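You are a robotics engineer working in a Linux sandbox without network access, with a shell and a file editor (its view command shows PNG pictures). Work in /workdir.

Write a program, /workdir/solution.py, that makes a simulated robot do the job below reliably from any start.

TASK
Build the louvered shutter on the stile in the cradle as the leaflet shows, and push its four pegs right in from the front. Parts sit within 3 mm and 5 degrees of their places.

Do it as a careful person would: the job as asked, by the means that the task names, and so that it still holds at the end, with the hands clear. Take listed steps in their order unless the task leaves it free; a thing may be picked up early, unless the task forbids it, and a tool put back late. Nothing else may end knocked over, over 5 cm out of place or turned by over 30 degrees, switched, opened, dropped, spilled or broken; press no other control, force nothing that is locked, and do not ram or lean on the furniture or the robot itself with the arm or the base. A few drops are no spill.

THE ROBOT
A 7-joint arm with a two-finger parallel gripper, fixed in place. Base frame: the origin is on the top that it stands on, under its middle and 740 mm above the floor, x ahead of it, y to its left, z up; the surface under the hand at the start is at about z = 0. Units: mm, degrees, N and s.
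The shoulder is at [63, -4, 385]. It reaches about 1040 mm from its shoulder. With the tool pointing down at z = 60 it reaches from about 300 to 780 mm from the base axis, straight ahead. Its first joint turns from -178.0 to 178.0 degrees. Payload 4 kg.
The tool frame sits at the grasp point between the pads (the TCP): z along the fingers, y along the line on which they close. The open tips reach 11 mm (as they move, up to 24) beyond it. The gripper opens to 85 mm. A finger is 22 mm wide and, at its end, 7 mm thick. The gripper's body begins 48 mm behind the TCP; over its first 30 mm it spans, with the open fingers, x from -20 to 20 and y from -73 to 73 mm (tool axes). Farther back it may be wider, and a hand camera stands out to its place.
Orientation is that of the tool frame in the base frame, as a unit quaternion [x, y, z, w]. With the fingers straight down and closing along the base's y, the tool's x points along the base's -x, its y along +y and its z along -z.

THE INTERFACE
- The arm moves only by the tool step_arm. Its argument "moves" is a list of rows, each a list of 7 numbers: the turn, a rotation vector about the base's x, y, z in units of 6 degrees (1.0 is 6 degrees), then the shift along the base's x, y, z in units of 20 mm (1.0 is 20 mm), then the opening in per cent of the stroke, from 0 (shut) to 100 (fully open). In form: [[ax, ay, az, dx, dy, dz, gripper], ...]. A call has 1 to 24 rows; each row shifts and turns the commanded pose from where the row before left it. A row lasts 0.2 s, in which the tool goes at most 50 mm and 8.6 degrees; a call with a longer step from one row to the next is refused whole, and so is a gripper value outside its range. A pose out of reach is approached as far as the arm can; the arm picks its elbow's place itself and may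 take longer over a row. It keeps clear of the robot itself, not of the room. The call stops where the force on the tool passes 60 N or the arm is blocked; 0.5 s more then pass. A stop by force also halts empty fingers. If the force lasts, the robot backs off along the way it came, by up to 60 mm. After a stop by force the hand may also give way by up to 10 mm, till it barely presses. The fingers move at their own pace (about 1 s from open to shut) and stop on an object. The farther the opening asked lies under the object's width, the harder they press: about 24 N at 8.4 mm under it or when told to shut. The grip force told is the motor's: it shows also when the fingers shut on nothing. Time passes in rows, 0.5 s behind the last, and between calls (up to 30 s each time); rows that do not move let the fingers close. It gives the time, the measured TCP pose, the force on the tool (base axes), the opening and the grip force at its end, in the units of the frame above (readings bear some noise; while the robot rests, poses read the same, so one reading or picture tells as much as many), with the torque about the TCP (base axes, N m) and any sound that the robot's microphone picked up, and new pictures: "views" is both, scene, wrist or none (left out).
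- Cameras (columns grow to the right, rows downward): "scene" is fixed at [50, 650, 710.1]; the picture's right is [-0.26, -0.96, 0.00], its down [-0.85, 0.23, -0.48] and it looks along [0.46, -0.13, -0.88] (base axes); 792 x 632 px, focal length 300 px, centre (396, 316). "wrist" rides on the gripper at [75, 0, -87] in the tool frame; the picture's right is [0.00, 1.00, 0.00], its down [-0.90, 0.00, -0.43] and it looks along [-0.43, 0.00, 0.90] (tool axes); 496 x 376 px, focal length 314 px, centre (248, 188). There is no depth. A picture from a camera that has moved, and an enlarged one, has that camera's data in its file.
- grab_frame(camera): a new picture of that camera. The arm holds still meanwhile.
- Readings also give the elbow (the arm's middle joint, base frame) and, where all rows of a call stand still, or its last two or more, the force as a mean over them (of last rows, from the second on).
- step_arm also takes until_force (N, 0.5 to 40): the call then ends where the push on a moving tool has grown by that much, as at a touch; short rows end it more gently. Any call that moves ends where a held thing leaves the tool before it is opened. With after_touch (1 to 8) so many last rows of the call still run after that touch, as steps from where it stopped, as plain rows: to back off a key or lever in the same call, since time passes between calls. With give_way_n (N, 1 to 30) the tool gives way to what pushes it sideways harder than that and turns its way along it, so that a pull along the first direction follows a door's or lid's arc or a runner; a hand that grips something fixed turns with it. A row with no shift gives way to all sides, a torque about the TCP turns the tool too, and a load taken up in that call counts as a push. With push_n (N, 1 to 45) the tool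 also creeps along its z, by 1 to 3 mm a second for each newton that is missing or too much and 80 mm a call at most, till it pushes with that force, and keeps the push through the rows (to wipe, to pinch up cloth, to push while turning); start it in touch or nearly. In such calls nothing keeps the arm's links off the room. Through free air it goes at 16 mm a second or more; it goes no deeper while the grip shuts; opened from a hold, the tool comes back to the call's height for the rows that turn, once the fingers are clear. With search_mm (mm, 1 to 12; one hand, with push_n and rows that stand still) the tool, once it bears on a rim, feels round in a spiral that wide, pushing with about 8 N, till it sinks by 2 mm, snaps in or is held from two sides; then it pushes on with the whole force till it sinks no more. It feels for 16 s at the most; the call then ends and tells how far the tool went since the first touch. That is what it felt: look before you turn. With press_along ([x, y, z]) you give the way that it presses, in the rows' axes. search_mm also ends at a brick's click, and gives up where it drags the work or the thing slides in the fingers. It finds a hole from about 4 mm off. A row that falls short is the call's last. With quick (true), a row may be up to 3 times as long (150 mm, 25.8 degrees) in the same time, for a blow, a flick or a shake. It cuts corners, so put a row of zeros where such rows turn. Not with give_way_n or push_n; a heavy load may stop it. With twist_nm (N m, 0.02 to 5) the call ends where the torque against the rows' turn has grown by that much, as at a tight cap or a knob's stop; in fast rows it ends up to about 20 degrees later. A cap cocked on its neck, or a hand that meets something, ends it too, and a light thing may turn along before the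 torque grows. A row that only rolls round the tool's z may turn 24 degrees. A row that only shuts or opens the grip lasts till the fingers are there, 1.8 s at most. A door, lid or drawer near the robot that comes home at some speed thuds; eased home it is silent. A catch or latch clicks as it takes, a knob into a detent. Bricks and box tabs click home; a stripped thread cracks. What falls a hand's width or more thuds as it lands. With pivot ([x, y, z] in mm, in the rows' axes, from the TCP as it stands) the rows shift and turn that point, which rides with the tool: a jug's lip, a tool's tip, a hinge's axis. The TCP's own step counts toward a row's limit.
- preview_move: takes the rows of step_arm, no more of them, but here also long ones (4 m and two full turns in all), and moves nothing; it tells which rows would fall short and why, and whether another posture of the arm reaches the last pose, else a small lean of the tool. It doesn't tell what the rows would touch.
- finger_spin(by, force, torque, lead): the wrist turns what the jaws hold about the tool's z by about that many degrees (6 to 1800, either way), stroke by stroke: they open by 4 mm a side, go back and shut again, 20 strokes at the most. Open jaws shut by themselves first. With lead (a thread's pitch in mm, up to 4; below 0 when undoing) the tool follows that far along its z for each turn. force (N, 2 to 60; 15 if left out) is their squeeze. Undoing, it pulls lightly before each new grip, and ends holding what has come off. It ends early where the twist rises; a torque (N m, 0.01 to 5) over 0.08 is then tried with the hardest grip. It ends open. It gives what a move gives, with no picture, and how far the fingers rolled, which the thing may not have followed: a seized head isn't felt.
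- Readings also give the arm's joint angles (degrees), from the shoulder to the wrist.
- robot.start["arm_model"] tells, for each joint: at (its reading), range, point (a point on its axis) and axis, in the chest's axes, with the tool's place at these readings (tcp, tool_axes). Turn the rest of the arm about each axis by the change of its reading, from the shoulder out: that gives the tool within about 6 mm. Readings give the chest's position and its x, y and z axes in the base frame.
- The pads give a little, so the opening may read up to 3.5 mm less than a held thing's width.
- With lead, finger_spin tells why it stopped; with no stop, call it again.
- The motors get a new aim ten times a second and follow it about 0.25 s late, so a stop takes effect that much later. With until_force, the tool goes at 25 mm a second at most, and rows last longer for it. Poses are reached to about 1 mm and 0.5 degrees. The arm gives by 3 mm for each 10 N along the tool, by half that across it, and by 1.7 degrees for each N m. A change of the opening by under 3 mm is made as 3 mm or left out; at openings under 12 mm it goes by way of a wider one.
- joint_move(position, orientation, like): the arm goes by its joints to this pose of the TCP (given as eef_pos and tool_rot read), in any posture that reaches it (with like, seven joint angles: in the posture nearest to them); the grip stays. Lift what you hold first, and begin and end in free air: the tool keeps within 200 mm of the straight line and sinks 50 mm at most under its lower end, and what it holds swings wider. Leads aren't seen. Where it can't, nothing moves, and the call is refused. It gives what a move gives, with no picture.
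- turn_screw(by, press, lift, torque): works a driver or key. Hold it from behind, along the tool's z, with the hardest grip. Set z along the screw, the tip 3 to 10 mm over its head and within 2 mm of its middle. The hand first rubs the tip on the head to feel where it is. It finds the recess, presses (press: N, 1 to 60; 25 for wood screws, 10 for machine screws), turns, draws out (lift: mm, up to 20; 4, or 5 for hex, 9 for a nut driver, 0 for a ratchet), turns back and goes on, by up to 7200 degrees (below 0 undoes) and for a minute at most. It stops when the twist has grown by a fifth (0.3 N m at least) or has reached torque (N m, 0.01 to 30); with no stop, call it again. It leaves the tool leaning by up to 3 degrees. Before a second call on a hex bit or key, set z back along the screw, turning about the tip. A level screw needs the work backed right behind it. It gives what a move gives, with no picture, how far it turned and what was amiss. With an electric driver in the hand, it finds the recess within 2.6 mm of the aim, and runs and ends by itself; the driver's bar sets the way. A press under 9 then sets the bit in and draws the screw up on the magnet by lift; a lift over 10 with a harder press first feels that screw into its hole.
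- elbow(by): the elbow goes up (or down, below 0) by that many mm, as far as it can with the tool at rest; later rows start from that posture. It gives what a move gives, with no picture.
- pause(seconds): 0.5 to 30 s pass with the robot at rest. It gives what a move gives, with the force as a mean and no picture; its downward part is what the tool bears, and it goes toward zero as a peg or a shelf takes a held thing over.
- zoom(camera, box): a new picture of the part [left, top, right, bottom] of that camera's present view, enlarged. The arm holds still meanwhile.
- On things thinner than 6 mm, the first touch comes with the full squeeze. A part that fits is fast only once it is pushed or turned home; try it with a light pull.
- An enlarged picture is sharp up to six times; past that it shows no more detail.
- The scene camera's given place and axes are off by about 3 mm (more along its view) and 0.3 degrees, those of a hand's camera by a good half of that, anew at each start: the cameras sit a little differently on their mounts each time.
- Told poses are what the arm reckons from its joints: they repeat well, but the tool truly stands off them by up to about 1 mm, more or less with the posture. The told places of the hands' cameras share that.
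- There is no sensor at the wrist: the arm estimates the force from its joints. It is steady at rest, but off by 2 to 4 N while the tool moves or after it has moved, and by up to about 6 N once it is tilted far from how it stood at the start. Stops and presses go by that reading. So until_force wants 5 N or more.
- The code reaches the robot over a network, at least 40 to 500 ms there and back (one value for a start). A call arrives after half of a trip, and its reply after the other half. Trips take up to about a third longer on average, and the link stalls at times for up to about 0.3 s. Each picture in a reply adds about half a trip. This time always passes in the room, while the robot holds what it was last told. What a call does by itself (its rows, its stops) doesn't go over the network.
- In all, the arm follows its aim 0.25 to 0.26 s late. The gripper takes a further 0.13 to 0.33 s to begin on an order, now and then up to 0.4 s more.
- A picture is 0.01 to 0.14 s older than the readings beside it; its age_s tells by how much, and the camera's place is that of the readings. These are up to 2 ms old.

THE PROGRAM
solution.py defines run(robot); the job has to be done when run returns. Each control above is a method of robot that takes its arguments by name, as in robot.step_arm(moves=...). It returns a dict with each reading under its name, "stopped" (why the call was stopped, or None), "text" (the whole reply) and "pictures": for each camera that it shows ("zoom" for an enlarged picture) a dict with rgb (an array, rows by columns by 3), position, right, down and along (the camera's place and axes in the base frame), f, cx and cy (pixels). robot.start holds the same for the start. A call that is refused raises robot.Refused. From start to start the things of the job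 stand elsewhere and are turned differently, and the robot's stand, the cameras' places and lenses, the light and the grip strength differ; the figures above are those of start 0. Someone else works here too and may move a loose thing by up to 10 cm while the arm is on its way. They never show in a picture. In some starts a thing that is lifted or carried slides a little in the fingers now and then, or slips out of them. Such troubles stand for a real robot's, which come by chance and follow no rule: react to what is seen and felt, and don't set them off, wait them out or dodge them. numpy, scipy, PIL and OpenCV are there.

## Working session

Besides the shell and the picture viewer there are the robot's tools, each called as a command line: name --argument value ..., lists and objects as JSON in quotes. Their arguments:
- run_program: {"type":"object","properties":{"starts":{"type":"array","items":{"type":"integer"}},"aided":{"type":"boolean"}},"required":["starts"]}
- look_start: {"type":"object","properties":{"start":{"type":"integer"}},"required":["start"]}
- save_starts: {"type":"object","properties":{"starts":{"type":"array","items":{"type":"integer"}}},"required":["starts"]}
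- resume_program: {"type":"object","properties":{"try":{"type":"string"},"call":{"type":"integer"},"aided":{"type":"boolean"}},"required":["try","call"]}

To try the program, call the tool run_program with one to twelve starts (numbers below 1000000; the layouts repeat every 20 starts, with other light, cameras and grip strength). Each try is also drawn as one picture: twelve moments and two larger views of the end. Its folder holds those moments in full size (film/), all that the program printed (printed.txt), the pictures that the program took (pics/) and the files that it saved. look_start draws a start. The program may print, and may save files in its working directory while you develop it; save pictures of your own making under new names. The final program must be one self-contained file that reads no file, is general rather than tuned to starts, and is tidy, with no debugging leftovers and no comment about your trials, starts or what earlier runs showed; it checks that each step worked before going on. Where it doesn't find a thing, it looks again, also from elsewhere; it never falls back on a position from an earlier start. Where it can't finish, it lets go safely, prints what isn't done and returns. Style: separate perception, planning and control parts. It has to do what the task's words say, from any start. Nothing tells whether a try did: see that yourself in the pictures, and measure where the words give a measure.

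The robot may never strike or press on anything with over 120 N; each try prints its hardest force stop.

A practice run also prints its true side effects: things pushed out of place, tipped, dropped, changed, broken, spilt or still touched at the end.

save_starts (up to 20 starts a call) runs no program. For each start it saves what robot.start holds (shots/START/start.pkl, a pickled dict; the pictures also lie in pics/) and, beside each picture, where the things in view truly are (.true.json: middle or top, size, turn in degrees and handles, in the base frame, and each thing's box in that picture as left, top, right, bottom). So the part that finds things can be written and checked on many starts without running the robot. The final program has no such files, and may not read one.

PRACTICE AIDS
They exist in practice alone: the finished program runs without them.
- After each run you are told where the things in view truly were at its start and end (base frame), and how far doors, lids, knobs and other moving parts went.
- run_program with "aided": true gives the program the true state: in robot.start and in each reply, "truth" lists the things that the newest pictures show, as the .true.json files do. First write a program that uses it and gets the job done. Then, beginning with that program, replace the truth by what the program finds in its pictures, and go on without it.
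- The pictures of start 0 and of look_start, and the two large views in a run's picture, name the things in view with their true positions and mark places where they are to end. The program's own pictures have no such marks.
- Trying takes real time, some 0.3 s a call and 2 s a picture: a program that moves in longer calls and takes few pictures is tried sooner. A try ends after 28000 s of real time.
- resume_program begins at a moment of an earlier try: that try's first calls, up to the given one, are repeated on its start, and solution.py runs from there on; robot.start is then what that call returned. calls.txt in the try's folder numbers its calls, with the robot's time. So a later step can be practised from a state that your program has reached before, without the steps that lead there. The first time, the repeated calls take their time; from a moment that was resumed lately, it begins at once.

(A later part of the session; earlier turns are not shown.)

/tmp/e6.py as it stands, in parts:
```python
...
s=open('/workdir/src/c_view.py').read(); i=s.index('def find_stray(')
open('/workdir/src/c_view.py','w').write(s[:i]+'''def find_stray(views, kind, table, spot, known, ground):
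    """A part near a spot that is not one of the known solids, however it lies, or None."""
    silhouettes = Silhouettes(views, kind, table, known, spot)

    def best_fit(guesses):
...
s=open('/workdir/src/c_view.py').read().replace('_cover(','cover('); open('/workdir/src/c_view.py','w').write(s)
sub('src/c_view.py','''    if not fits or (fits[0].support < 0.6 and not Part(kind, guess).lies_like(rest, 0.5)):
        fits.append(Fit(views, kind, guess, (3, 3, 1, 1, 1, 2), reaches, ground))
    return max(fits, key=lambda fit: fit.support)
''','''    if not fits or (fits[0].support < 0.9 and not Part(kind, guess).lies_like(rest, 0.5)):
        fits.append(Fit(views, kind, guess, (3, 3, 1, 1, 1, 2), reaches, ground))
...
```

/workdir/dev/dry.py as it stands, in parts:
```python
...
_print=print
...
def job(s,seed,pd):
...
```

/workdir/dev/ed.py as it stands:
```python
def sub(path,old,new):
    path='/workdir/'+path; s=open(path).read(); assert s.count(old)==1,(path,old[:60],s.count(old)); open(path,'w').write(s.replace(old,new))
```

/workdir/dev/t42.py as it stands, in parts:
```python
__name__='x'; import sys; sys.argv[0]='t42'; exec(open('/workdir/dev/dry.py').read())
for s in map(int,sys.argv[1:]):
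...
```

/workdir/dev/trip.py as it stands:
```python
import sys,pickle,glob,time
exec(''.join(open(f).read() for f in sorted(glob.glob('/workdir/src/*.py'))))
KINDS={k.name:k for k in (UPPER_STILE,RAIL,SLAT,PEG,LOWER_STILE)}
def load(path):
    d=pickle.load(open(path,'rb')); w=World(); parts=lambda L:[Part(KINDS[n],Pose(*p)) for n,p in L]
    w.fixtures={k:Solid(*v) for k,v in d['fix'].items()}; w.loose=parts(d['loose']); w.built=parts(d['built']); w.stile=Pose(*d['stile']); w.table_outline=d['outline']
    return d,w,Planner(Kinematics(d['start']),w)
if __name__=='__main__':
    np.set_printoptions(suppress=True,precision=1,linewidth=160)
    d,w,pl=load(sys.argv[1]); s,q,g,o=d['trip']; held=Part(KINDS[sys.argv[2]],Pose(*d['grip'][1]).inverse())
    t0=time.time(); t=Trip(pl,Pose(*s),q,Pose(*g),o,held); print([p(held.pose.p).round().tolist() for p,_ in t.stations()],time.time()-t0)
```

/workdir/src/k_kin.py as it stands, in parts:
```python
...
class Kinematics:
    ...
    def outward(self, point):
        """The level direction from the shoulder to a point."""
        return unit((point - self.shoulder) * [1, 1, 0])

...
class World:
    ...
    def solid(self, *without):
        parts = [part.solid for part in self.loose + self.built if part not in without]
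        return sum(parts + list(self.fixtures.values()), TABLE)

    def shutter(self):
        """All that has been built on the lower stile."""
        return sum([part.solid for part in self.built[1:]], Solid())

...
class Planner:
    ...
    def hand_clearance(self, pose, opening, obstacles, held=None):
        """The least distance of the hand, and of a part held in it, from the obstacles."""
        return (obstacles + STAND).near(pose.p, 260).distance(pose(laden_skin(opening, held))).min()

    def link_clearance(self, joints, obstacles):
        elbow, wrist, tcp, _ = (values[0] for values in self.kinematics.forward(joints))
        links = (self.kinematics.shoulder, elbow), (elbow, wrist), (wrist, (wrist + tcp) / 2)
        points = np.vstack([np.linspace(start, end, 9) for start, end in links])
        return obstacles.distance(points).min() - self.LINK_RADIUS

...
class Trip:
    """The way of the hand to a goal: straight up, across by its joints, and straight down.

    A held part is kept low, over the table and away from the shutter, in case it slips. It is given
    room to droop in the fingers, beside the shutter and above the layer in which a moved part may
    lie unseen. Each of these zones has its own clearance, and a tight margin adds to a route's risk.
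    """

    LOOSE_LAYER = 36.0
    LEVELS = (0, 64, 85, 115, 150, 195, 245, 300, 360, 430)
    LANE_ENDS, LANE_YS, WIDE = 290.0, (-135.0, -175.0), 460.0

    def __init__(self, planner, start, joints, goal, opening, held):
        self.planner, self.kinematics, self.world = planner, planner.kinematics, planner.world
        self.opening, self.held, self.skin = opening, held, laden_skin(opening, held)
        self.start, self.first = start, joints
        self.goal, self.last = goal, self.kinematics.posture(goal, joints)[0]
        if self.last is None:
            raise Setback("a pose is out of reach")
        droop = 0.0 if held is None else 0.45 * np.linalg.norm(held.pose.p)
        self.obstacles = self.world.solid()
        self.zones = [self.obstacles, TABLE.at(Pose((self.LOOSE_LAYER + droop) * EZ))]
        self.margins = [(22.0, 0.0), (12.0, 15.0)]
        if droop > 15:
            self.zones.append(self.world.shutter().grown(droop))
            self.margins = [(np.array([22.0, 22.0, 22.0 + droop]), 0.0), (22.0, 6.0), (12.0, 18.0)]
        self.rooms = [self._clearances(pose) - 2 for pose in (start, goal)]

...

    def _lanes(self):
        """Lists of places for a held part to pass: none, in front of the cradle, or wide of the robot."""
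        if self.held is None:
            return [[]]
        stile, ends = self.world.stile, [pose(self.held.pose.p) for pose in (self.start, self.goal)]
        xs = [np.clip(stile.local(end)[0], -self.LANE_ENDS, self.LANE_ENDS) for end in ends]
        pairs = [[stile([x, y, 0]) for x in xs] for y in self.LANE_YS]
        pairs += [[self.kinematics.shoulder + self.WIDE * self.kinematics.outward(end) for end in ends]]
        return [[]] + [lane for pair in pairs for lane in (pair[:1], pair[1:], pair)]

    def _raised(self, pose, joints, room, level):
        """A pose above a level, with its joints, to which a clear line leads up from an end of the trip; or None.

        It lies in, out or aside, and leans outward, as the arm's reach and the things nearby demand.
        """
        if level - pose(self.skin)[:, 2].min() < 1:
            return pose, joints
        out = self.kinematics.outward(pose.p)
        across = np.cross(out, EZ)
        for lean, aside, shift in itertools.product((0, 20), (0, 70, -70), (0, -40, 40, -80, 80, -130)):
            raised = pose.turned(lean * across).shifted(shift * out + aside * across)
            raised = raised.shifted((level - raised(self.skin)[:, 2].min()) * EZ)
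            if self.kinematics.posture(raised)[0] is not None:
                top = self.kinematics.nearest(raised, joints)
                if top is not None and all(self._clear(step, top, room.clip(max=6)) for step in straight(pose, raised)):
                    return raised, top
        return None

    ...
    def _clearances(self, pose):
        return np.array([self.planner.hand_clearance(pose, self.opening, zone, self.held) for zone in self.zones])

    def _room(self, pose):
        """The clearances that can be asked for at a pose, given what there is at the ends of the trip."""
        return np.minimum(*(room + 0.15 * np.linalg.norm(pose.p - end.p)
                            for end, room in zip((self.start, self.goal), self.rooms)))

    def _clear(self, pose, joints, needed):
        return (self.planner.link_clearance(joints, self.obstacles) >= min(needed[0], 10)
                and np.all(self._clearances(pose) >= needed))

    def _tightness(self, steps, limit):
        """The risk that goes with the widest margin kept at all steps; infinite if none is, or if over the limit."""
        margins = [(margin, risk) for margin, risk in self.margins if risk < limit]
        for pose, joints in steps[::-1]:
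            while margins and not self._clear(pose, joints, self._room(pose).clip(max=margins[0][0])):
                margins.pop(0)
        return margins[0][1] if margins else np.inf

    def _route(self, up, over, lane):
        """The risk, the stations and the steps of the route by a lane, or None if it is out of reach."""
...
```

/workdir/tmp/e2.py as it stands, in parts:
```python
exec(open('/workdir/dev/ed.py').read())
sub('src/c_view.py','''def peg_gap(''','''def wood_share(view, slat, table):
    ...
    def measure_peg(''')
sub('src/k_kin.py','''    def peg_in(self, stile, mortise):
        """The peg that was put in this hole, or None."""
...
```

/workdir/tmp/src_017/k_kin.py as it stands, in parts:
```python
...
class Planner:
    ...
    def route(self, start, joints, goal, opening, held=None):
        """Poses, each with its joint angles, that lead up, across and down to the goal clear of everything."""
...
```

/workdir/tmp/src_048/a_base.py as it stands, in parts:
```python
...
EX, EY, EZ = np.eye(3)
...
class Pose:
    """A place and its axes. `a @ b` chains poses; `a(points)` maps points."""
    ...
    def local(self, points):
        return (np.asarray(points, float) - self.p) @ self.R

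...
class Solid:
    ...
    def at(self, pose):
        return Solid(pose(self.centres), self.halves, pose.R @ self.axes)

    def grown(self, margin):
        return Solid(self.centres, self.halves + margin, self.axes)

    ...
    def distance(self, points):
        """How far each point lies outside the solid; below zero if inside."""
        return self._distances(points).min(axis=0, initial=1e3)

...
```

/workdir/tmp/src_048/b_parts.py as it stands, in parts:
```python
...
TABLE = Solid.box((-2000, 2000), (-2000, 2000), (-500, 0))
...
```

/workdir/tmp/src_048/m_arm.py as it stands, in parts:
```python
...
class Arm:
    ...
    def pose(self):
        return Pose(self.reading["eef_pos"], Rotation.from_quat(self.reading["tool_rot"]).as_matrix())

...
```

```bash
cd /workdir; cat > tmp/e.py <<'E'
exec(open('/workdir/dev/ed.py').read())
sub('src/k_kin.py','''        """Lists of places for a held part to pass: none, in front of the cradle, or wide of the robot."""
        if self.held is None:
            return [[]]
        stile, ends = self.world.stile, [pose(self.held.pose.p) for pose in (self.start, self.goal)]
        xs = [np.clip(stile.local(end)[0], -self.LANE_ENDS, self.LANE_ENDS) for end in ends]
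        pairs = [[stile([x, y, 0]) for x in xs] for y in self.LANE_YS]
        pairs += [[self.kinematics.shoulder + self.WIDE * self.kinematics.outward(end) for end in ends]]
        return [[]] + [lane for pair in pairs for lane in (pair[:1], pair[1:], pair)]
''','''        """Lists of places for a held part to pass, made of a way out from each end of the trip or of none."""
        if self.held is None:
            return [[]]
        pairs = zip(*(self._ways_out(pose(self.held.pose.p)) for pose in (self.start, self.goal)))
        return [[]] + [lane for first, last in pairs for lane in (first, last[::-1], first + last[::-1])]

    def _ways_out(self, place):
        """Lists of places that lead in front of the cradle, there round its end, or wide of the robot."""
        stile = self.world.stile
        x, y, _ = stile.local(place)
        ways = [[stile([np.clip(x, -self.LANE_ENDS, self.LANE_ENDS), lane, 0])] for lane in self.LANE_YS]
        corners = [stile([np.sign(x) * self.LANE_BEND, side, 0]) for side in (y, self.LANE_YS[0])]
        ways.append(corners if y > -40 and abs(x) < self.LANE_BEND else ways[0])
        return ways + [[self.kinematics.shoulder + self.WIDE * self.kinematics.outward(place)]]
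''')
sub('src/k_kin.py','''    LANE_ENDS, LANE_YS, WIDE = 290.0, (-135.0, -175.0), 460.0''','''    LANE_ENDS, LANE_BEND, LANE_YS, WIDE = 290.0, 320.0, (-135.0, -175.0), 460.0''')
E
python3 tmp/e.py; cat > dev/dtrip.py <<'E'
import sys; ARGS=sys.argv[1:]; sys.argv=['x']
exec(open('/workdir/dev/dry.py').read())
np.set_printoptions(suppress=True,precision=1,linewidth=200)
_st2=Trip.stations
def st2(s):
    n=len(OUT); r=_st2(s)
    if len(OUT)>n and s.held.kind.name==ARGS[2]:
        _print(OUT[-1],'q',s.first.round(),s.last.round(),'rooms',s.rooms,'held',s.held.pose.p)
        for level in s.LEVELS[:7]:
            tops=[s._raised(*e,level) for e in zip((s.start,s.goal),(s.first,s.last),s.rooms)]
            if not all(tops): _print('  level',level,'no tops',[t is not None for t in tops]); continue
            out=[]
            for lane in s._lanes():
                rt=s._route(*tops,lane)
                if rt is None: out.append('-'); continue
                ti=s._tightness(rt[2],1e9); c=np.array([s._clearances(p)-s._room(p).clip(max=12) for p,q in rt[2]]).min(axis=0); lk=min(s.planner.link_clearance(q,s.obstacles) for p,q in rt[2])
                out.append('%.0f+%s'%(rt[0],'%.0f'%ti if np.isfinite(ti) else str(c.round().astype(int).clip(max=0)).replace(' ',',')+('L' if lk<10 else '')))
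            _print('  level',level,*out)
    return r
Trip.stations=st2
_print(job(int(ARGS[1]),int(ARGS[0]),0))
E
(OMP_NUM_THREADS=1 python3 dev/dtrip.py 1 3 slat;  OMP_NUM_THREADS=1 python3 dev/dtrip.py 2 9 slat;  OMP_NUM_THREADS=1 python3 dev/dtrip.py 1 3 rail) > tmp/a.txt 2>&1 & (OMP_NUM_THREADS=1 python3 dev/dtrip.py 1 12 peg; OMP_NUM_THREADS=1 python3 dev/dtrip.py 1 13 peg) > tmp/b.txt 2>&1; wait; cut -c1-260 tmp/a.txt tmp/b.txt
```

```text
  ^ high trip slat [63. 74.] 312 from [-239.  -84.] to [-432. -141.] q [-41.  43.   0. 119.   6.  11. -16.] [-74.  47.   0. 103.   0.  30. -70.] rooms [array([ 18. , -16.1, -10.8]), array([ 33. ,  -1.2, 998. ])] held [-63.    0.   15.5]
  level 0 13+[,,0,-12,,,0] 17+[,,0,-12,,-6] 16+[,,0,-12,,,0] 20+[,,0,-12,,-6] 16+[,,0,-11,,-6] 16+[,,0,-13,,-2] 20+[,,0,-13,,-6] 17+[,,0,-12,,-6] 16+[,,0,-12,,,0] 20+[,,0,-12,,-6] 17+[,,0,-12,,-7] 17+[,,0,-14,,,0] 20+[,,0,-12,,-4]
  level 64 14+[,0,-7,,0] 17+[,0,-9,-7] 17+[,0,-8,,0] 21+[,0,-8,-7] 17+[,0,-7,-6] 17+[,0,-9,-3] 20+[,0,-8,-6] 17+[,0,-9,-7] 17+[,0,-8,,0] 21+[,0,-8,-7] 18+[,0,-8,-7] 18+[,0,-8,,0] 21+[,0,-9,-5]
  level 85 16+[,0,,0,-2] 19+[,,0,,,0,-10] 19+[,0,,0,-3] 23+[,,0,,,0,-10] 19+[,0,,0,-9] 19+[,0,,0,-5] 22+[,0,,0,-9] 19+[,,0,,,0,-10] 19+[,0,,0,-3] 23+[,,0,,,0,-10] 20+[,,0,,,0,-10] 21+[,0,,0,-1] 23+[,,0,,,0,-10]
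  level 115 20+[,0,,0,-6] 24+[,,0,,,0,-14] 23+[,0,,0,-7] 28+[,,0,,,0,-14] 24+[,,0,,,0,-13] 25+[,0,,0,-9] 27+[,,0,,,0,-13] 24+[,,0,,,0,-14] 23+[,0,,0,-7] 28+[,,0,,,0,-14] 25+[,,0,,,0,-14] 26+[,0,,0,-5] 29+[,,0,,,0,-14]
  level 150 26+[,,0,,,0,-11] 30+[,,0,,,0,-19] 30+[,,0,,,0,-12] 34+[,,0,,,0,-19] 30+[,,0,,,0,-18] 31+[,,0,,,0,-15] 34+[,,0,,,0,-18] 30+[,,0,,,0,-19] 30+[,,0,,,0,-12] 34+[,,0,,,0,-19] 31+[,,0,,,0,-19] 32+[,,0,,,0,-10] 35+[,,0,,,0,-19]
  level 195 33+[,,0,,,0,-18] 37+[,,0,,,0,-23] 37+[,,0,,,0,-19] 41+[,,0,,,0,-23] 37+[,,0,,,0,-23] 38+[,,0,,,0,-21] 41+[,,0,,,0,-23] 37+[,,0,,,0,-23] 37+[,,0,,,0,-19] 41+[,,0,,,0,-23] 40+[,,0,,,0,-23] 40+[,,0,,,0,-17] 43+[,,0,,,0,-23]
  level 245 41+[,0,,0,-1] 46+[,0,,0,-1] 46+[,0,,0,-1] 50+[,0,,0,-1] 45+[,0,,0,-1] 47+[,0,,0,-1] 50+[,0,,0,-1] 46+[,0,,0,-1] 46+[,0,,0,-1] 50+[,0,,0,-1] 49+[,0,,0,-1] 49+[0,0,0] 54+[,0,,0,-1]
(True, 'checking the pegs', 45.2394585609436)
  ^ high trip slat [69. 74.] 203 from [   5. -145.] to [-432. -123.] q [ 39.  45.   0. 110.   0.  25. -44.] [-32.  46.   0. 107.   0.  27. 124.] rooms [array([20.8, -6.1, -8.4]), array([ 33. ,  -1.2, 998. ])] held [63.   0.  15.5]
  level 0 23+[,,0,-16,-19] 27+[,,0,-16,-22] 27+[,-2,-16,-31] 30+[,-5,-16,-34] 27+[,,0,-16,,-7] 26+[,,0,-16,-15] 52+[,,0,-15,,,0] 27+[,,0,-16,-22] 27+[,-2,-16,-31] 30+[,-5,-16,-34] 27+[-12,-16,-25] 46+[,,0,-16,,-7] 47+[-11,-16,-23]
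  level 64 23+[,,0,-14,-19] 27+[,,0,-14,-22] 27+[,-2,-14,-31] 31+[,-5,-14,-34] 27+[,,0,-14,,-7] 27+[,,0,-13,-15] 53+[,,0,-13,,,0] 27+[,,0,-14,-22] 27+[,-2,-14,-31] 31+[,-5,-14,-34] 27+[-12,-14,-25] 46+[,,0,-15,,-7] 48+[-11,-15,-23]
  level 85 28+[,,0,,,0,-19] 31+[,,0,,,0,-22] 31+[,,0,,,0,-27] 35+[,-2,,,0,-29] 32+[,0,,0,-7] 30+[,,0,,,0,-15] 56+18 31+[,,0,,,0,-22] 31+[,,0,,,0,-27] 35+[,-2,,,0,-29] 32+[,-9,,,0,-25] 51+[,0,,0,-9] 52+[,-9,,,0,-23]
  level 115 36+[,,0,,,0,-15] 40+[,,0,,,0,-17] 39+[,,0,,,0,-21] 43+[,,0,,,0,-24] 40+[,0,,0,-3] 38+[,0,,0,-9] 64+0 40+[,,0,,,0,-17] 39+[,,0,,,0,-21] 43+[,,0,,,0,-24] 40+[,,0,,,0,-19] 60+[,0,,0,-3] 61+[,0,,0,-8]
  level 150 46+[,0,,0,-6] 50+[,,0,,,0,-10] 49+[,,0,,,0,-11] 53+[,,0,,,0,-16] 50+18 48+18 73+0 50+[,,0,,,0,-10] 49+[,,0,,,0,-11] 53+[,,0,,,0,-16] 51+[,,0,,,0,-12] 71+18 72+[,0,,0,-9]
  level 195 58+18 62+18 61+[,0,,0,-2] 65+[,0,,0,-7] 62+6 60+0 84+0 62+18 61+[,0,,0,-2] 65+[,0,,0,-7] 64+[,0,,0,-6] 84+6 85+[,0,,0,-6]
  level 245 72+0 77+6 75+6 80+6 77+0 73+0 97+0 77+6 75+6 80+6 78+6 99+0 101+0
(True, 'checking the pegs', 53.41032552719116)
  ^ high trip rail [ 71. 163.] 284 from [350. -97.] to [172. -90.] q [  38.   76.    0.   60.   67.   62. -129.] [ -6.  71.   0.  31. -22. 106. -39.] rooms [array([ 54.5,  -1.9, 998. ]), array([ 54. ,  15.9, 998. ])] held [16.5  0.  42.1]
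  level 0 26+[-18,-74,,,0] - - - - - - - - - 82+[,-7,-16,,,0] 71+[,,0,-17,,,0] 87+[,,0,-13,,,0]
  level 64 26+[-15,-72,,,0] - - - - - - - - - 83+[,-6,-12,,,0] 72+[,,0,-14,,,0] 87+[,0,-8,,0]
  level 85 29+[-15,-58,,,0] - - - - - - - - - 84+18 75+18 91+18
  level 115 36+[,,0,-31,,,0] - - - - - - - - - 93+0 84+0 100+0
  level 150 50+18 - - - - - - - - - 91+0 84+0 100+0
  level 195 61+0 - - - - - - - - - 108+0 96+0 110+0
  level 245 77+0 101+0 - - - - - 101+0 - - 110+0 97+0 119+0
(True, 'checking the pegs', 41.86339616775513)
  ^ high trip peg [67. 37.] 209 from [158.  95.] to [-172.  -74.] q [ 64.  50. -20. 120. 133.  28.  39.] [ 21.  61.   0.  87. -12.  61. -12.] rooms [array([43.5,  9.7]), array([ 14., -21.])] held [-3.7  0.  26. ]
  level 0 80+[-27,-14]L 55+[-27,-25]L 67+[-26,-10]L 48+[-27,-21]L 53+[-27,-27]L 55+[-27,,-9]L 48+[-27,-20]L - 67+[-26,-10]L - 98+[-27,-13]L 65+[-27,-12]L 91+[-27,-10]L
  level 64 84+[-27,,,0]L 60+[-27,,-3]L 73+[-27,,,0]L 54+[-27,,,0]L 57+[-27,,-4]L 65+[-27,,,0]L 53+[-27,,,0]L - 73+[-27,,,0]L - 105+[-26,,-5]L 73+[-27,,,0]L 95+[-27,,-1]L
  level 85 91+[-27,,,0]L 65+[-27,,,0]L 77+[-27,,,0]L 61+[-27,,,0]L 64+[-27,,,0]L 69+[-27,,,0]L 61+[-27,,,0]L - 77+[-27,,,0]L - 110+[-27,,,0]L 77+[-27,,,0]L 106+[-27,,,0]L
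  level 115 104+[-27,,,0]L 76+[-27,,,0] 89+[-27,,,0] 71+[-27,,,0] 76+[-27,,,0] 78+[-27,,,0] 73+[-27,,,0] - 89+[-27,,,0] - 124+[-27,,,0] 89+[-27,,,0] 119+[-27,,,0]
  level 150 114+[-27,,,0] 90+[-26,,,0] 94+[-27,,,0] 85+[-26,,,0] 91+[-26,,,0] 86+[-27,,,0] 87+[-27,,,0] - 94+[-27,,,0] - 135+[-27,,,0] 95+[-27,,,0] 130+[-27,,,0]
  level 195 150+[-27,,,0] 117+15 125+[-27,,,0] 115+[-5,,0] 113+15 118+[-26,,,0] 114+[-3,,0] 139+0 125+[-27,,,0] 132+0 176+[-27,,,0] 122+[-26,,,0] 157+[-27,,,0]
  level 245 187+[-4,,0] 146+0 155+0 140+0 141+0 156+15 140+0 160+0 155+0 151+0 219+[-3,,0] 156+0 207+0
  ^ high trip peg [67. 37.] 253 from [167. 142.] to [172. -74.] q [83. 66.  0. 58.  9. 75. 21.] [ 50.  77.   0.  37. -15.  79. -45.] rooms [array([39.1, 10.4]), array([ 14. , -20.2])] held [-5.3  0.  24. ]
  level 0 40+[-27,,-9]L - - - - - - - - - 66+[-27,-14]L 65+[-27,,-8]L 73+[-27,-10]L
  level 64 42+[-27,,,0]L - - - - - - - - - 70+[-27,,,0]L 69+[-27,,,0]L 77+[-27,,,0]L
  level 85 46+[-27,,,0]L - - - - - - - - - 75+[-27,,,0]L 74+[-27,,,0]L 83+[-27,,,0]L
  level 115 53+[-27,,,0] - - - - - - - - - 85+[-27,,,0] 89+[-27,,,0] 93+[-27,,,0]
  level 150 65+[-27,,,0] - - - - - - - - - 99+[-27,,,0] 101+[-27,,,0] 104+[-27,,,0]
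  level 195 75+[-27,,,0] - - - - - - - - - 116+[-27,,,0] 115+[-27,,,0] 121+[-27,,,0]
  level 245 91+0 - - - - - - - - - 135+0 134+0 141+0
  ^ high trip peg [ 67. 195.] 253 from [226. 130.] to [-172.  -74.] q [78. 68.  0. 52.  0. 71. -0.] [ 26.  31.   0. 105.  -5.  53. -22.] rooms [array([52.4, 11.5]), array([ 22. , 138.9])] held [-6.   0.  21.3]
  level 0 72+[-27,,,0] - 67+[-27,,,0]L - - 65+[-27,,,0]L - - 67+[-27,,,0]L - 81+[-27,,,0] 65+[-27,,,0]L 81+[-26,,,0]
  level 64 73+[-27,,,0] - 68+[-27,,,0] - - 65+[-27,,,0]L - - 68+[-27,,,0] - 82+[-27,,,0] 64+[-27,,,0]L 82+[-27,,,0]
  level 85 75+[-27,,,0] - 69+[-27,,,0] - - 67+[-27,,,0] - - 69+[-27,,,0] - 80+[-27,,,0] 65+[-27,,,0] 84+[-27,,,0]
  level 115 79+[-27,,,0] - 74+[-27,,,0] - - 72+[-27,,,0] - - 74+[-27,,,0] - 83+[-27,,,0] 70+[-27,,,0] 89+[-27,,,0]
  level 150 85+[-27,,,0] - 80+[-27,,,0] - - 76+[-27,,,0] - - 80+[-27,,,0] - 88+[-27,,,0] 75+[-27,,,0] 95+[-27,,,0]
  level 195 95+[-27,,,0] - 90+[-27,,,0] - - 83+[-27,,,0] - - 90+[-27,,,0] - 99+[-27,,,0] 86+[-27,,,0] 103+[-26,,,0]
  level 245 110+0 - 105+0 - - 97+0 - - 105+0 - 117+0 100+0 122+0
  ^ high trip peg [67. 63.] 203 from [263. -49.] to [196. 136.] q [ 64.  73.   0.  39.   0.  69. -56.] [ 78.  57.   0.  79.   0.  44. -30.] rooms [array([20.9, 13.1]), array([42.7,  8.7])] held [ 0.   0.  18.4]
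  level 0 28+[-15,,-2] - 37+[-27,,-2]L - - 37+[-26,,-3]L - - - - 61+[-27,,-6]L 58+[-26,,-6]L 68+[-27,,-6]L
  level 64 29+[-15,,,0] - 38+[-27,,,0]L - - 37+[-26,,,0]L - - - - 62+[-27,,,0]L 59+[-26,,,0]L 70+[-27,,,0]L
  level 85 31+[-16,,,0] - 40+[-27,,,0]L - - 40+[-26,,,0]L - - - - 68+[-27,,,0]L 63+[-25,,,0] 73+[-27,,,0]L
  level 115 37+[-15,,,0] - 47+[-27,,,0] - - 50+[-24,,,0] - - - - 77+[-27,,,0] 74+[-23,,,0] 82+[-27,,,0]
  level 150 45+15 - 55+[-24,,,0] - - 59+[-20,,,0] - - - - 87+[-27,,,0] 84+[-16,,,0] 93+[-27,,,0]
  level 195 56+0 - 68+[-12,,,0] - - 72+[-1,,0] - - - - 102+[-26,,,0] 96+15 109+[-26,,,0]
  level 245 69+0 - 81+0 - - 89+0 - - - - 120+0 114+0 127+0
  ^ high trip peg [ 67. 195.] 253 from [196. 136.] to [172. -74.] q [ 75.  62.   0.  64.  -5.  62. -24.] [ 54.  59.   0.  47.  -8.  80. -52.] rooms [array([42.6, 11.5]), array([ 22. , 138.9])] held [-6.   0.  21.3]
  level 0 34+[-27,,,0] 62+[-25,,,0] 51+[-26,,,0] 64+[-24,,,0] - - - - 51+[-26,,,0] - 70+[-27,,,0] 71+[-27,,,0] 79+[-27,,,0]
  level 64 34+[-27,,,0] 63+[-25,,,0] 51+[-26,,,0] 65+[-24,,,0] - - - - 51+[-26,,,0] - 71+[-27,,,0] 71+[-27,,,0] 79+[-27,,,0]
  level 85 32+[-27,,,0] 64+[-19,,,0] 52+[-26,,,0] - - - - - 52+[-26,,,0] - 73+[-27,,,0] 73+[-27,,,0] 76+[-27,,,0]
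  level 115 35+[-27,,,0] - 56+[-25,,,0] - - - - - 56+[-25,,,0] - 78+[-27,,,0] 78+[-27,,,0] 80+[-27,,,0]
  level 150 39+[-27,,,0] - 61+[-22,,,0] - - - - - 61+[-22,,,0] - 83+[-27,,,0] 83+[-27,,,0] 86+[-27,,,0]
  level 195 44+[-26,,,0] - 67+[-19,,,0] - - - - - 67+[-19,,,0] - 91+[-27,,,0] 90+[-27,,,0] 93+[-27,,,0]
  level 245 54+0 - 91+0 - - - - - 91+0 - 108+0 104+0 110+0
(True, 'checking the pegs', 76.69155669212341)
  ^ high trip peg [67. 37.] 253 from [191.  90.] to [-172.  -74.] q [76. 59.  0. 75.  9. 64. 19.] [ 11.  53.   0. 104.  -6.  43.  -6.] rooms [array([29.6, 10.4]), array([ 14. , -20.1])] held [-5.3  0.  24. ]
  level 0 52+[-27,-15]L 54+[-21,-22] 47+[-26,-12]L 51+[-22,-19] - 46+[-27,-11]L - - 47+[-26,-12]L - 58+[-27,-15]L 43+[-27,-11]L 49+[-27,-11]L
  level 64 54+[-26,,,0]L 59+[-26,,,0] 53+[-27,,,0]L 57+[-24,,,0] - 49+[-27,,,0]L 62+[-14,,,0] - 53+[-27,,,0]L - 60+[-27,,,0]L 46+[-27,,,0]L 52+[-27,,,0]L
  level 85 61+[-27,,,0]L 66+[-26,,,0] 57+[-27,,,0]L 64+[-24,,,0] - 54+[-27,,,0]L 70+[-14,,,0] - 57+[-27,,,0]L - 65+[-27,,,0]L 52+[-27,,,0]L 61+[-27,,,0]L
  level 115 70+[-27,,,0] 79+[-26,,,0] 66+[-27,,,0] 76+[-24,,,0] - 64+[-27,,,0] - - 66+[-27,,,0] - 73+[-27,,,0] 62+[-27,,,0] 71+[-27,,,0]
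  level 150 80+[-27,,,0] 93+[-26,,,0] 77+[-27,,,0] 94+[-26,,,0] - 74+[-27,,,0] - - 77+[-27,,,0] - 83+[-27,,,0] 73+[-27,,,0] 82+[-27,,,0]
  level 195 91+[-27,,,0] 114+[-25,,,0] 89+[-27,,,0] 112+[-25,,,0] - 87+[-27,,,0] - - 89+[-27,,,0] - 95+[-27,,,0] 86+[-27,,,0] 96+[-27,,,0]
  level 245 105+0 - 103+0 - - 102+0 - - 103+0 - 112+0 101+0 112+0
  ^ high trip peg [ 67. 195.] 253 from [332.  39.] to [-172.  -74.] q [70. 73. -0. 39.  0. 78.  0.] [ 13.  28.   0. 111.  -3.  51. -11.] rooms [array([57.4, 11.5]), array([ 22., 139.])] held [-6.   0.  21.3]
  level 0 68+[-27,,,0] - 62+[-19,,,0] - - 56+[-11,,,0] - - 62+[-19,,,0] - 76+[-27,,,0] 55+[-9,,0] 72+[-27,,,0]
  level 64 68+[-27,,,0] - 62+[-16,,,0] - - 56+[-10,,,0] - - 62+[-16,,,0] - 76+[-27,,,0] 56+[-10,,,0] 73+[-27,,,0]
  level 85 70+[-27,,,0] - 64+[-15,,,0] - - 58+[-7,,0] - - 64+[-15,,,0] - 76+[-27,,,0] 56+[-2,,0] 75+[-27,,,0]
  level 115 74+[-27,,,0] - 68+[-15,,,0] - - 62+[-7,,0] - - 68+[-15,,,0] - 80+[-27,,,0] 58+[-2,,0] 80+[-27,,,0]
  level 150 78+[-24,,,0] - 72+[-15,,,0] - - 68+[-6,,0] - - 72+[-15,,,0] - 84+[-27,,,0] 64+[-5,,0] 85+[-27,,,0]
  level 195 87+[-26,,,0] - 81+[-13,,,0] - - 75+[-5,,0] - - 81+[-13,,,0] - 91+[-27,,,0] 70+[-3,,0] 96+[-27,,,0]
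  level 245 104+0 - 98+0 - - 91+0 - - 98+0 - 107+0 87+0 114+0
(True, 'checking the pegs', 57.58533692359924)
```

```bash
cd /workdir; cat > tmp/e.py <<'E'
exec(open('/workdir/dev/ed.py').read())
s=open('/workdir/src/k_kin.py').read()
a=s.index('    def _lanes('); b=s.index('    def _raised(')
s=s[:a]+'''    def _lanes(self):
        """Lists of places for a held part to pass: none, in front of the cradle, or wide of the robot."""
        if self.held is None:
            return [[]]
        stile, ends = self.world.stile, [pose(self.held.pose.p) for pose in (self.start, self.goal)]
        xs = [np.clip(stile.local(end)[0], -self.LANE_ENDS, self.LANE_ENDS) for end in ends]
        pairs = [[stile([x, y, 0]) for x in xs] for y in self.LANE_YS]
        pairs += [[self.kinematics.shoulder + self.WIDE * self.kinematics.outward(end) for end in ends]]
        return [[]] + [lane for pair in pairs for lane in (pair[:1], pair[1:], pair)]

'''+s[b:]
open('/workdir/src/k_kin.py','w').write(s)
sub('src/k_kin.py','''    LANE_ENDS, LANE_BEND, LANE_YS, WIDE = 290.0, 320.0, (-135.0, -175.0), 460.0''','''    LANE_ENDS, LANE_YS, WIDE = 290.0, (-135.0, -175.0), 460.0''')
sub('src/k_kin.py','''    A held part is kept low, over the table and away from the shutter, in case it slips. It is given
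    room to droop in the fingers, beside the shutter and above the layer in which a moved part may
    lie unseen. Each of these zones has its own clearance, and a tight margin adds to a route's risk.
    """

''','''    A held part is kept low, over the table and away from the shutter, in case it slips. It is given
    room to droop in the fingers, beside the shutter and above the layer in which a moved part may
    lie unseen. A tight margin adds to the risk of a route.
    """

    MARGINS = ((22.0, 2, 0.0), (22.0, 1, 6.0), (12.0, 1, 14.0), (12.0, 0, 24.0))  # Room, droops, added risk.
''')
sub('src/k_kin.py','''        self.obstacles = self.world.solid()
        self.zones = [self.obstacles, TABLE.at(Pose((self.LOOSE_LAYER + droop) * EZ))]
        self.margins = [(22.0, 0.0), (12.0, 15.0)]
        if droop > 15:
            self.zones.append(self.world.shutter().grown(droop))
            self.margins = [(np.array([22.0, 22.0, 22.0 + droop]), 0.0), (22.0, 6.0), (12.0, 18.0)]
        self.rooms''','''        self.load = np.empty((0, 3)) if held is None else held.pose(held.kind.skin)
        self.obstacles, self.shutter = self.world.solid(), self.world.shutter()
        self.layer = TABLE.at(Pose((self.LOOSE_LAYER + droop) * EZ))
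        self.droop = np.array([0, 0, droop])
        self.rooms''')
sub('src/k_kin.py','''        out = self.kinematics.outward(pose.p)
        across = np.cross(out, EZ)
''','''        out = self.kinematics.outward(pose.p)
        across, needed = np.cross(out, EZ), room.clip(max=6 + self.droop)
''')
sub('src/k_kin.py','self._clear(step, top, room.clip(max=6))','self._clear(step, top, needed)')
sub('src/k_kin.py','''        return np.array([self.planner.hand_clearance(pose, self.opening, zone, self.held) for zone in self.zones])
''','''        """The room round the laden hand, that above the loose layer, and that between the load and the shutter."""
        rooms = [self.planner.hand_clearance(pose, self.opening, zone, self.held)
                 for zone in (self.obstacles, self.layer)]
        return np.append(rooms, self.shutter.distance(pose(self.load)).min(initial=1e3))
''')
sub('src/k_kin.py','''        margins = [(margin, risk) for margin, risk in self.margins if risk < limit]
''','''        margins = [(room + droops * self.droop, risk) for room, droops, risk in self.MARGINS if risk < limit]
''')
E
python3 tmp/e.py; OMP_NUM_THREADS=1 python3 dev/trip.py runs/048_start73/ck_fail259.pkl slat; (OMP_NUM_THREADS=1 python3 dev/dry.py 0 1 0 1 2 3 4 10 11 12 13 14 > tmp/dry_a.txt 2>&1) &  (OMP_NUM_THREADS=1 python3 dev/dry.py 0 2 5 6 7 8 9 15 16 17 18 19 > tmp/dry_b.txt 2>&1); wait; bash dev/dsum.sh tmp/dry_a.txt tmp/dry_b.txt; grep -h "LAYOUT\|high" tmp/dry_[ab].txt
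```

```text
[[463.0, 205.0, 118.0], [490.0, 205.0, 118.0], [490.0, -31.0, 118.0], [414.0, -199.0, 118.0]] 0.3436260223388672
20 of 20


LAYOUT 0 OK 34s 470
LAYOUT 1 OK 30s 444
  ^ high trip rail [ 71. 163.] 239 from [ 347. -160.] to [172. -90.]
LAYOUT 2 OK 28s 436
  ^ high trip rail [ 71. 163.] 239 from [ 318. -160.] to [172. -75.]
  ^ high trip peg [67. 37.] 253 from [266.  35.] to [-172.  -74.]
LAYOUT 3 OK 33s 471
  ^ high trip rail [ 71. 163.] 284 from [350. -97.] to [172. -90.]
  ^ high trip peg [67. 37.] 253 from [280.  -8.] to [-172.  -74.]
LAYOUT 4 OK 38s 498
LAYOUT 10 OK 34s 464
LAYOUT 11 OK 38s 488
LAYOUT 12 OK 46s 529
  ^ high trip upper stile [ 67. 238.] 294 from [-465.    1.] to [-199.  -50.]
  ^ high trip peg [67. 37.] 209 from [158.  95.] to [-172.  -74.]
  ^ high trip peg [67. 37.] 308 from [167. 142.] to [172. -74.]
  ^ high trip peg [ 67. 195.] 253 from [226. 130.] to [-172.  -74.]
  ^ high trip peg [67. 63.] 203 from [263. -49.] to [196. 136.]
  ^ high trip peg [ 67. 195.] 308 from [196. 136.] to [172. -74.]
LAYOUT 13 OK 42s 500
  ^ high trip peg [67. 37.] 253 from [191.  90.] to [-172.  -74.]
  ^ high trip peg [ 67. 195.] 253 from [332.  39.] to [-172.  -74.]
LAYOUT 14 OK 43s 481
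  ^ high trip peg [67. 37.] 208 from [248.  89.] to [-172.  -74.]
LAYOUT 5 OK 39s 485
  ^ high trip peg [67. 63.] 158 from [238. 101.] to [294.  -3.]
LAYOUT 6 OK 33s 477
  ^ high trip rail [ 71. 163.] 239 from [ 345. -155.] to [172. -90.]
LAYOUT 7 OK 36s 467
  ^ high trip rail [ 71. 163.] 239 from [ 439. -137.] to [172. -90.]
LAYOUT 8 OK 35s 477
LAYOUT 9 OK 36s 466
  ^ high trip rail [ 71. 163.] 239 from [ 336. -122.] to [172. -90.]
  ^ high trip peg [ 67. 195.] 253 from [332.  39.] to [-172.  -74.]
  ^ high trip peg [67. 63.] 158 from [146.  89.] to [276.  59.]
LAYOUT 15 OK 37s 460
  ^ high trip rail [ 71. 163.] 240 from [ 452. -144.] to [172. -90.]
LAYOUT 16 OK 41s 509
  ^ high trip rail [ 71. 163.] 239 from [ 348. -116.] to [172. -30.]
LAYOUT 17 OK 33s 457
  ^ high trip rail [ 71. 163.] 239 from [ 476. -139.] to [172. -90.]
LAYOUT 18 OK 36s 457
  ^ high trip rail [ 71. 163.] 239 from [ 318. -168.] to [172. -90.]
  ^ high trip peg [67. 37.] 253 from [278.  27.] to [-172.  -74.]
LAYOUT 19 OK 39s 476
```

```bash
cd /workdir; cat > tmp/e.py <<'E'
exec(open('/workdir/dev/ed.py').read())
sub('src/k_kin.py','''        self.droop = np.array([0, 0, droop])
''','''        self.droop = np.array([0, 0, droop if droop > 15 else 0])
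''')
sub('src/k_kin.py','''        """Lists of places for a held part to pass: none, in front of the cradle, or wide of the robot."""''','''        """Lists of places for a held part to pass: none, halfway, in front of the cradle, or wide of the robot."""''')
sub('src/k_kin.py','''        return [[]] + [lane for pair in pairs''','''        return [[], [np.mean(ends, axis=0)]] + [lane for pair in pairs''')
E
python3 tmp/e.py; (OMP_NUM_THREADS=1 python3 dev/dry.py 0 1 0 1 2 3 4 10 11 12 13 14 > tmp/dry_a.txt 2>&1) &  (OMP_NUM_THREADS=1 python3 dev/dry.py 0 2 5 6 7 8 9 15 16 17 18 19 > tmp/dry_b.txt 2>&1); wait; bash dev/dsum.sh tmp/dry_a.txt tmp/dry_b.txt; grep -h "LAYOUT\|high" tmp/dry_[ab].txt
```

```text
20 of 20


LAYOUT 0 OK 38s 470
LAYOUT 1 OK 34s 444
  ^ high trip rail [ 71. 163.] 239 from [ 347. -160.] to [172. -90.]
LAYOUT 2 OK 32s 433
  ^ high trip rail [ 71. 163.] 239 from [ 318. -160.] to [172. -75.]
  ^ high trip peg [67. 37.] 253 from [266.  35.] to [-172.  -74.]
LAYOUT 3 OK 36s 470
  ^ high trip rail [ 71. 163.] 284 from [350. -97.] to [172. -90.]
  ^ high trip peg [67. 37.] 253 from [280.  -8.] to [-172.  -74.]
LAYOUT 4 OK 38s 498
LAYOUT 10 OK 33s 465
LAYOUT 11 OK 36s 488
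LAYOUT 12 OK 52s 528
  ^ high trip upper stile [ 67. 238.] 291 from [-465.    1.] to [-199.  -50.]
  ^ high trip peg [67. 37.] 209 from [158.  95.] to [-172.  -74.]
  ^ high trip peg [67. 37.] 253 from [167. 142.] to [172. -74.]
  ^ high trip peg [ 67. 195.] 253 from [226. 130.] to [-172.  -74.]
  ^ high trip peg [67. 63.] 203 from [263. -49.] to [196. 136.]
  ^ high trip peg [ 67. 195.] 253 from [196. 136.] to [172. -74.]
LAYOUT 13 OK 45s 500
  ^ high trip peg [67. 37.] 253 from [191.  90.] to [-172.  -74.]
  ^ high trip peg [ 67. 195.] 253 from [332.  39.] to [-172.  -74.]
LAYOUT 14 OK 40s 479
  ^ high trip peg [67. 37.] 208 from [248.  89.] to [-172.  -74.]
LAYOUT 5 OK 43s 485
  ^ high trip peg [67. 63.] 158 from [238. 101.] to [294.  -3.]
LAYOUT 6 OK 37s 477
  ^ high trip rail [ 71. 163.] 239 from [ 345. -155.] to [172. -90.]
LAYOUT 7 OK 41s 467
  ^ high trip rail [ 71. 163.] 239 from [ 439. -137.] to [172. -90.]
LAYOUT 8 OK 36s 474
LAYOUT 9 OK 34s 466
  ^ high trip rail [ 71. 163.] 239 from [ 336. -122.] to [172. -90.]
  ^ high trip peg [ 67. 195.] 253 from [332.  39.] to [-172.  -74.]
  ^ high trip peg [67. 63.] 253 from [146.  89.] to [276.  59.]
LAYOUT 15 OK 32s 460
  ^ high trip rail [ 71. 163.] 240 from [ 452. -144.] to [172. -90.]
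LAYOUT 16 OK 39s 508
  ^ high trip rail [ 71. 163.] 239 from [ 348. -116.] to [172. -30.]
LAYOUT 17 OK 36s 456
  ^ high trip rail [ 71. 163.] 239 from [ 476. -139.] to [172. -90.]
LAYOUT 18 OK 38s 456
  ^ high trip rail [ 71. 163.] 239 from [ 318. -168.] to [172. -90.]
  ^ high trip peg [67. 37.] 253 from [278.  27.] to [-172.  -74.]
LAYOUT 19 OK 37s 476
```

```bash
cd /workdir; for s in 68 74 75 78 72; do echo "--- $s"; grep -n -B7 -A3 "PRINT.*\(does not\|missed\|shifted\)" runs/048_start$s/log.txt | cut -c1-200; done
```

```text
--- 68
78-[191 410] STOP stopped in row 5: the force on the tool changed by as much as was asked; the commanded pose now lies on the row's line, as far along as the tool got F [0.9, -2.9, -0.1]
79-[192 412] STOP stopped in row 3: the force on the tool changed by as much as was asked; the commanded pose now lies on the row's line, as far along as the tool got F [1.3, -1.8, 0.5]
80-[192 412] feel 6.1 err [0.4 0.8 6.8] F [ 1.3 -1.8  0.5] T [0.14, 0.36, -0.12]
81-[195 414] fit held slat [-17.75   0.21   0.  ] rv [-1.    0.16  0.08] sup 0.94 end 0.80 n 58
82-[195 414] fit built lower stile [-0.74 -1.06  1.04] rv [-0.    0.   -0.09] sup 0.90 end 1.00 n 94
83-[198 418] STOP stopped in row 3: the force on the tool changed by as much as was asked; the commanded pose now lies on the row's line, as far along as the tool got F [1.3, -3.0, 3.4]
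84-[198 418] feel 23.9 err [ 6.9 -4.7 40.6] F [ 1.3 -3.   3.4] T [0.39, 0.35, -0.2]
85:[199 419] PRINT slat 3: the slat does not go in
86-[201 420] fit held slat [ 0.17 -0.39 -0.33] rv [-0.54  0.21 -0.01] sup 0.94 end 0.85 n 90
87-[206 432] fit held slat [-1.55  0.61  0.61] rv [-0.69 -0.44 -0.22] sup 0.98 end 1.00 n 90
88-[206 432] fit built upper stile [ 1.03 -1.9  -0.9 ] rv [ 0.    0.   -0.03] sup 0.88 end 0.86 n 125
--- 74
200-[472 988] feel 2.4 err [0.  0.1 2.4] F [-1.8 -0.6  3.1] T [0.53, -0.02, 0.09]
201-[483 1009] fit lying slat [ 0.22  0.04 -0.76] rv [-12.75   0.06  -0.01] sup 0.82 end 0.82 n 293
202-[483 1009] stray slat [ 308. -305.    3.] 3 ('[ 312.84 -298.99    3.  ] rv [  -0.     -0.   -135.65]', array([-0.72, -0.7 ,  0.  ]), array([0., 0., 1.]))
203-[486 1028] fit lying slat [-0.11 -1.05  0.  ] rv [ 0.    0.   -0.04] sup 1.00 end 1.00 n 123
204-[487 1031] feel -1.0 err [ 0.1 -0.6 -0.4] F [ 0.  -1.4 -2.7] T [0.34, 0.02, 0.06]
205-[488 1032] opening 0 -> 0.0 grip 32.0
206-[489 1034] opening 40.0 -> 40.0 grip 0.0
207:[489 1034] PRINT slat 10: the fingers missed the slat
208-[492 1038] REFUSED joint_move it found no way there; nothing moved
209-[509 1079] fit lying slat [0.01 0.17 0.12] rv [0.46 0.24 0.01] sup 0.80 end 0.98 n 288
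210-[509 1079] stray slat [ 347. -250.    3.] 3 ('[ 346.96 -249.74    3.  ] rv [ 0.    0.   44.35]', array([0.72, 0.7 , 0.  ]), array([0., 0., 1.]))
--
285-[650 1414] STOP stopped in row 4: the force on the tool changed by as much as was asked; the commanded pose now lies on the row's line, as far along as the tool got F [-3.3, -1.3, -2.4]
286-[650 1414] feel 33.2 err [-3.5  4.9 32.8] F [-3.3 -1.3 -2.4] T [0.14, -0.07, 0.01]
287-[650 1414] lower_stile 31.2
288-[653 1418] STOP stopped in row 3: the force on the tool changed by as much as was asked; the commanded pose now lies on the row's line, as far along as the tool got F [-1.5, -1.8, -2.0]
289-[654 1420] STOP stopped in row 3: the force on the tool changed by as much as was asked; the commanded pose now lies on the row's line, as far along as the tool got F [-2.7, -1.0, -1.4]
290-[654 1420] feel 33.2 err [-4.8  6.4 33.6] F [-2.7 -1.  -1.4] T [0.13, -0.09, 0.07]
291-[654 1420] lower_stile 31.2
292:[655 1421] PRINT upper stile: the upper stile does not go on
293-[657 1422] fit held upper stile [ 0.   -0.03 -4.42] rv [ 0.01 -0.18  0.29] sup 0.99 end 1.00 n 76
294-[660 1432] fit held upper stile [ 0.   -0.27 -0.86] rv [0.15 0.01 0.01] sup 0.99 end 1.00 n 78
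295-[662 1436] feel 0.8 err [-0.4  0.2  0.5] F [-2.7 -2.7 -1.9] T [0.62, -0.35, -0.12]
--- 75
207-[458 986] lower_stile 1.0
208-[459 988] opening 35.1 -> 34.7 grip 0.0
209-[461 990] ===== peg 1
210-[465 998] fit lying peg [ 0.32 -0.1  -0.  ] rv [0.   0.   0.04] sup 0.95 end 0.91 n 82
211-[466 1001] feel 0.2 err [ 0.2 -0.1 -0.4] F [-2.2  1.6  2.2] T [-0.19, -0.17, -0.05]
212-[467 1003] opening 0 -> 0.0 grip 22.0
213-[468 1004] opening 28.0 -> 28.0 grip 0.0
214:[468 1004] PRINT peg 1: the fingers missed the peg
215-[477 1022] REFUSED joint_move it found no way there; nothing moved
216-[488 1052] fit lying peg [-0.01  0.09 -0.3 ] rv [ 1.56 -0.03 -0.04] sup 0.91 end 0.94 n 225
217-[488 1052] stray peg [166. 561.   8.] 3 ('[165.63 560.27   8.  ] rv [  -0.     -0.   -168.57]', array([-0.98, -0.2 ,  0.  ]), array([0., 0., 1.]))
--- 78
231-[511 888] fit built lower stile [ 0.2   0.71 -0.41] rv [0.   0.   0.01] sup 1.00 end 1.00 n 16
232-[514 893] feel 9.3 err [ 7.5 -6.3  4.3] F [ 5.1 -8.5  2.8] T [0.06, -0.38, -0.19]
233-[515 894] feel 2.9 err [ 9.8 -8.   5.5] F [  7.5 -10.1   4.7] T [-0.09, -0.46, -0.07]
234-[518 896] fit held peg [-2.35 -0.22  2.18] rv [ 0.02 17.41  1.32] sup 0.91 end 1.00 n 39
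235-[518 896] fit built lower stile [ 0.24 -0.   -0.37] rv [0. 0. 0.] sup 1.00 end 1.00 n 16
236-[521 900] feel 8.3 err [ 6.3 -5.6  2.1] F [ 6.2 -9.5  0.8] T [0.13, -0.25, -0.11]
237-[522 901] feel 4.8 err [ 9.6 -9.   2.4] F [ 12.  -13.4  -0.8] T [-0.02, -0.36, -0.11]
238:[523 902] PRINT peg 2: the peg does not go in
239-[525 903] fit held peg [ 0.68  0.28 -1.2 ] rv [-0.09 -3.15  0.58] sup 1.00 end 1.00 n 47
240-[529 910] fit held peg [ 0.04 -1.1   0.92] rv [-0.11 -0.09  0.19] sup 0.94 end 1.00 n 44
241-[531 914] feel 0.7 err [ 0.  -0.4  0.3] F [-3.2 -1.2  2.2] T [0.1, -0.13, -0.16]
--- 72
186-[449 900] feel 0.1 err [0.5 0.4 0.2] F [-2.8  0.5  2.6] T [-0.02, -0.31, 0.26]
187-[450 901] opening 40.0 -> 40.9 grip 0.1
188-[455 909] fit lying slat [-0.39 -0.23  0.  ] rv [0. 0. 0.] sup 0.99 end 0.98 n 122
189-[456 911] feel 0.1 err [0.1 0.2 0.1] F [2.1 0.1 1.2] T [-0.01, 0.03, 0.38]
190-[457 913] opening 0 -> 31.8 grip 29.0
191-[462 927] travel [414. 437. 212.] err [1.  0.4 1.3] q [ 48  65   2  37  -7 102 -12]
192-[463 927] fit held slat [ -6.2   -1.47 -32.04] rv [-0.24 24.79 -0.94] sup 0.83 end 0.78 n 74
193:[463 927] PRINT slat 8: the slat has shifted in the fingers
194-[465 928] fit held slat [ 6.18 -0.35  0.74] rv [0.05 2.56 0.32] sup 0.85 end 0.97 n 79
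195-[471 950] feel 0.3 err [ 0.6  0.3 -0. ] F [1.7 1.8 1.7] T [-0.13, 0.17, 0.45]
196-[472 952] opening 40.0 -> 39.9 grip 0.0
```

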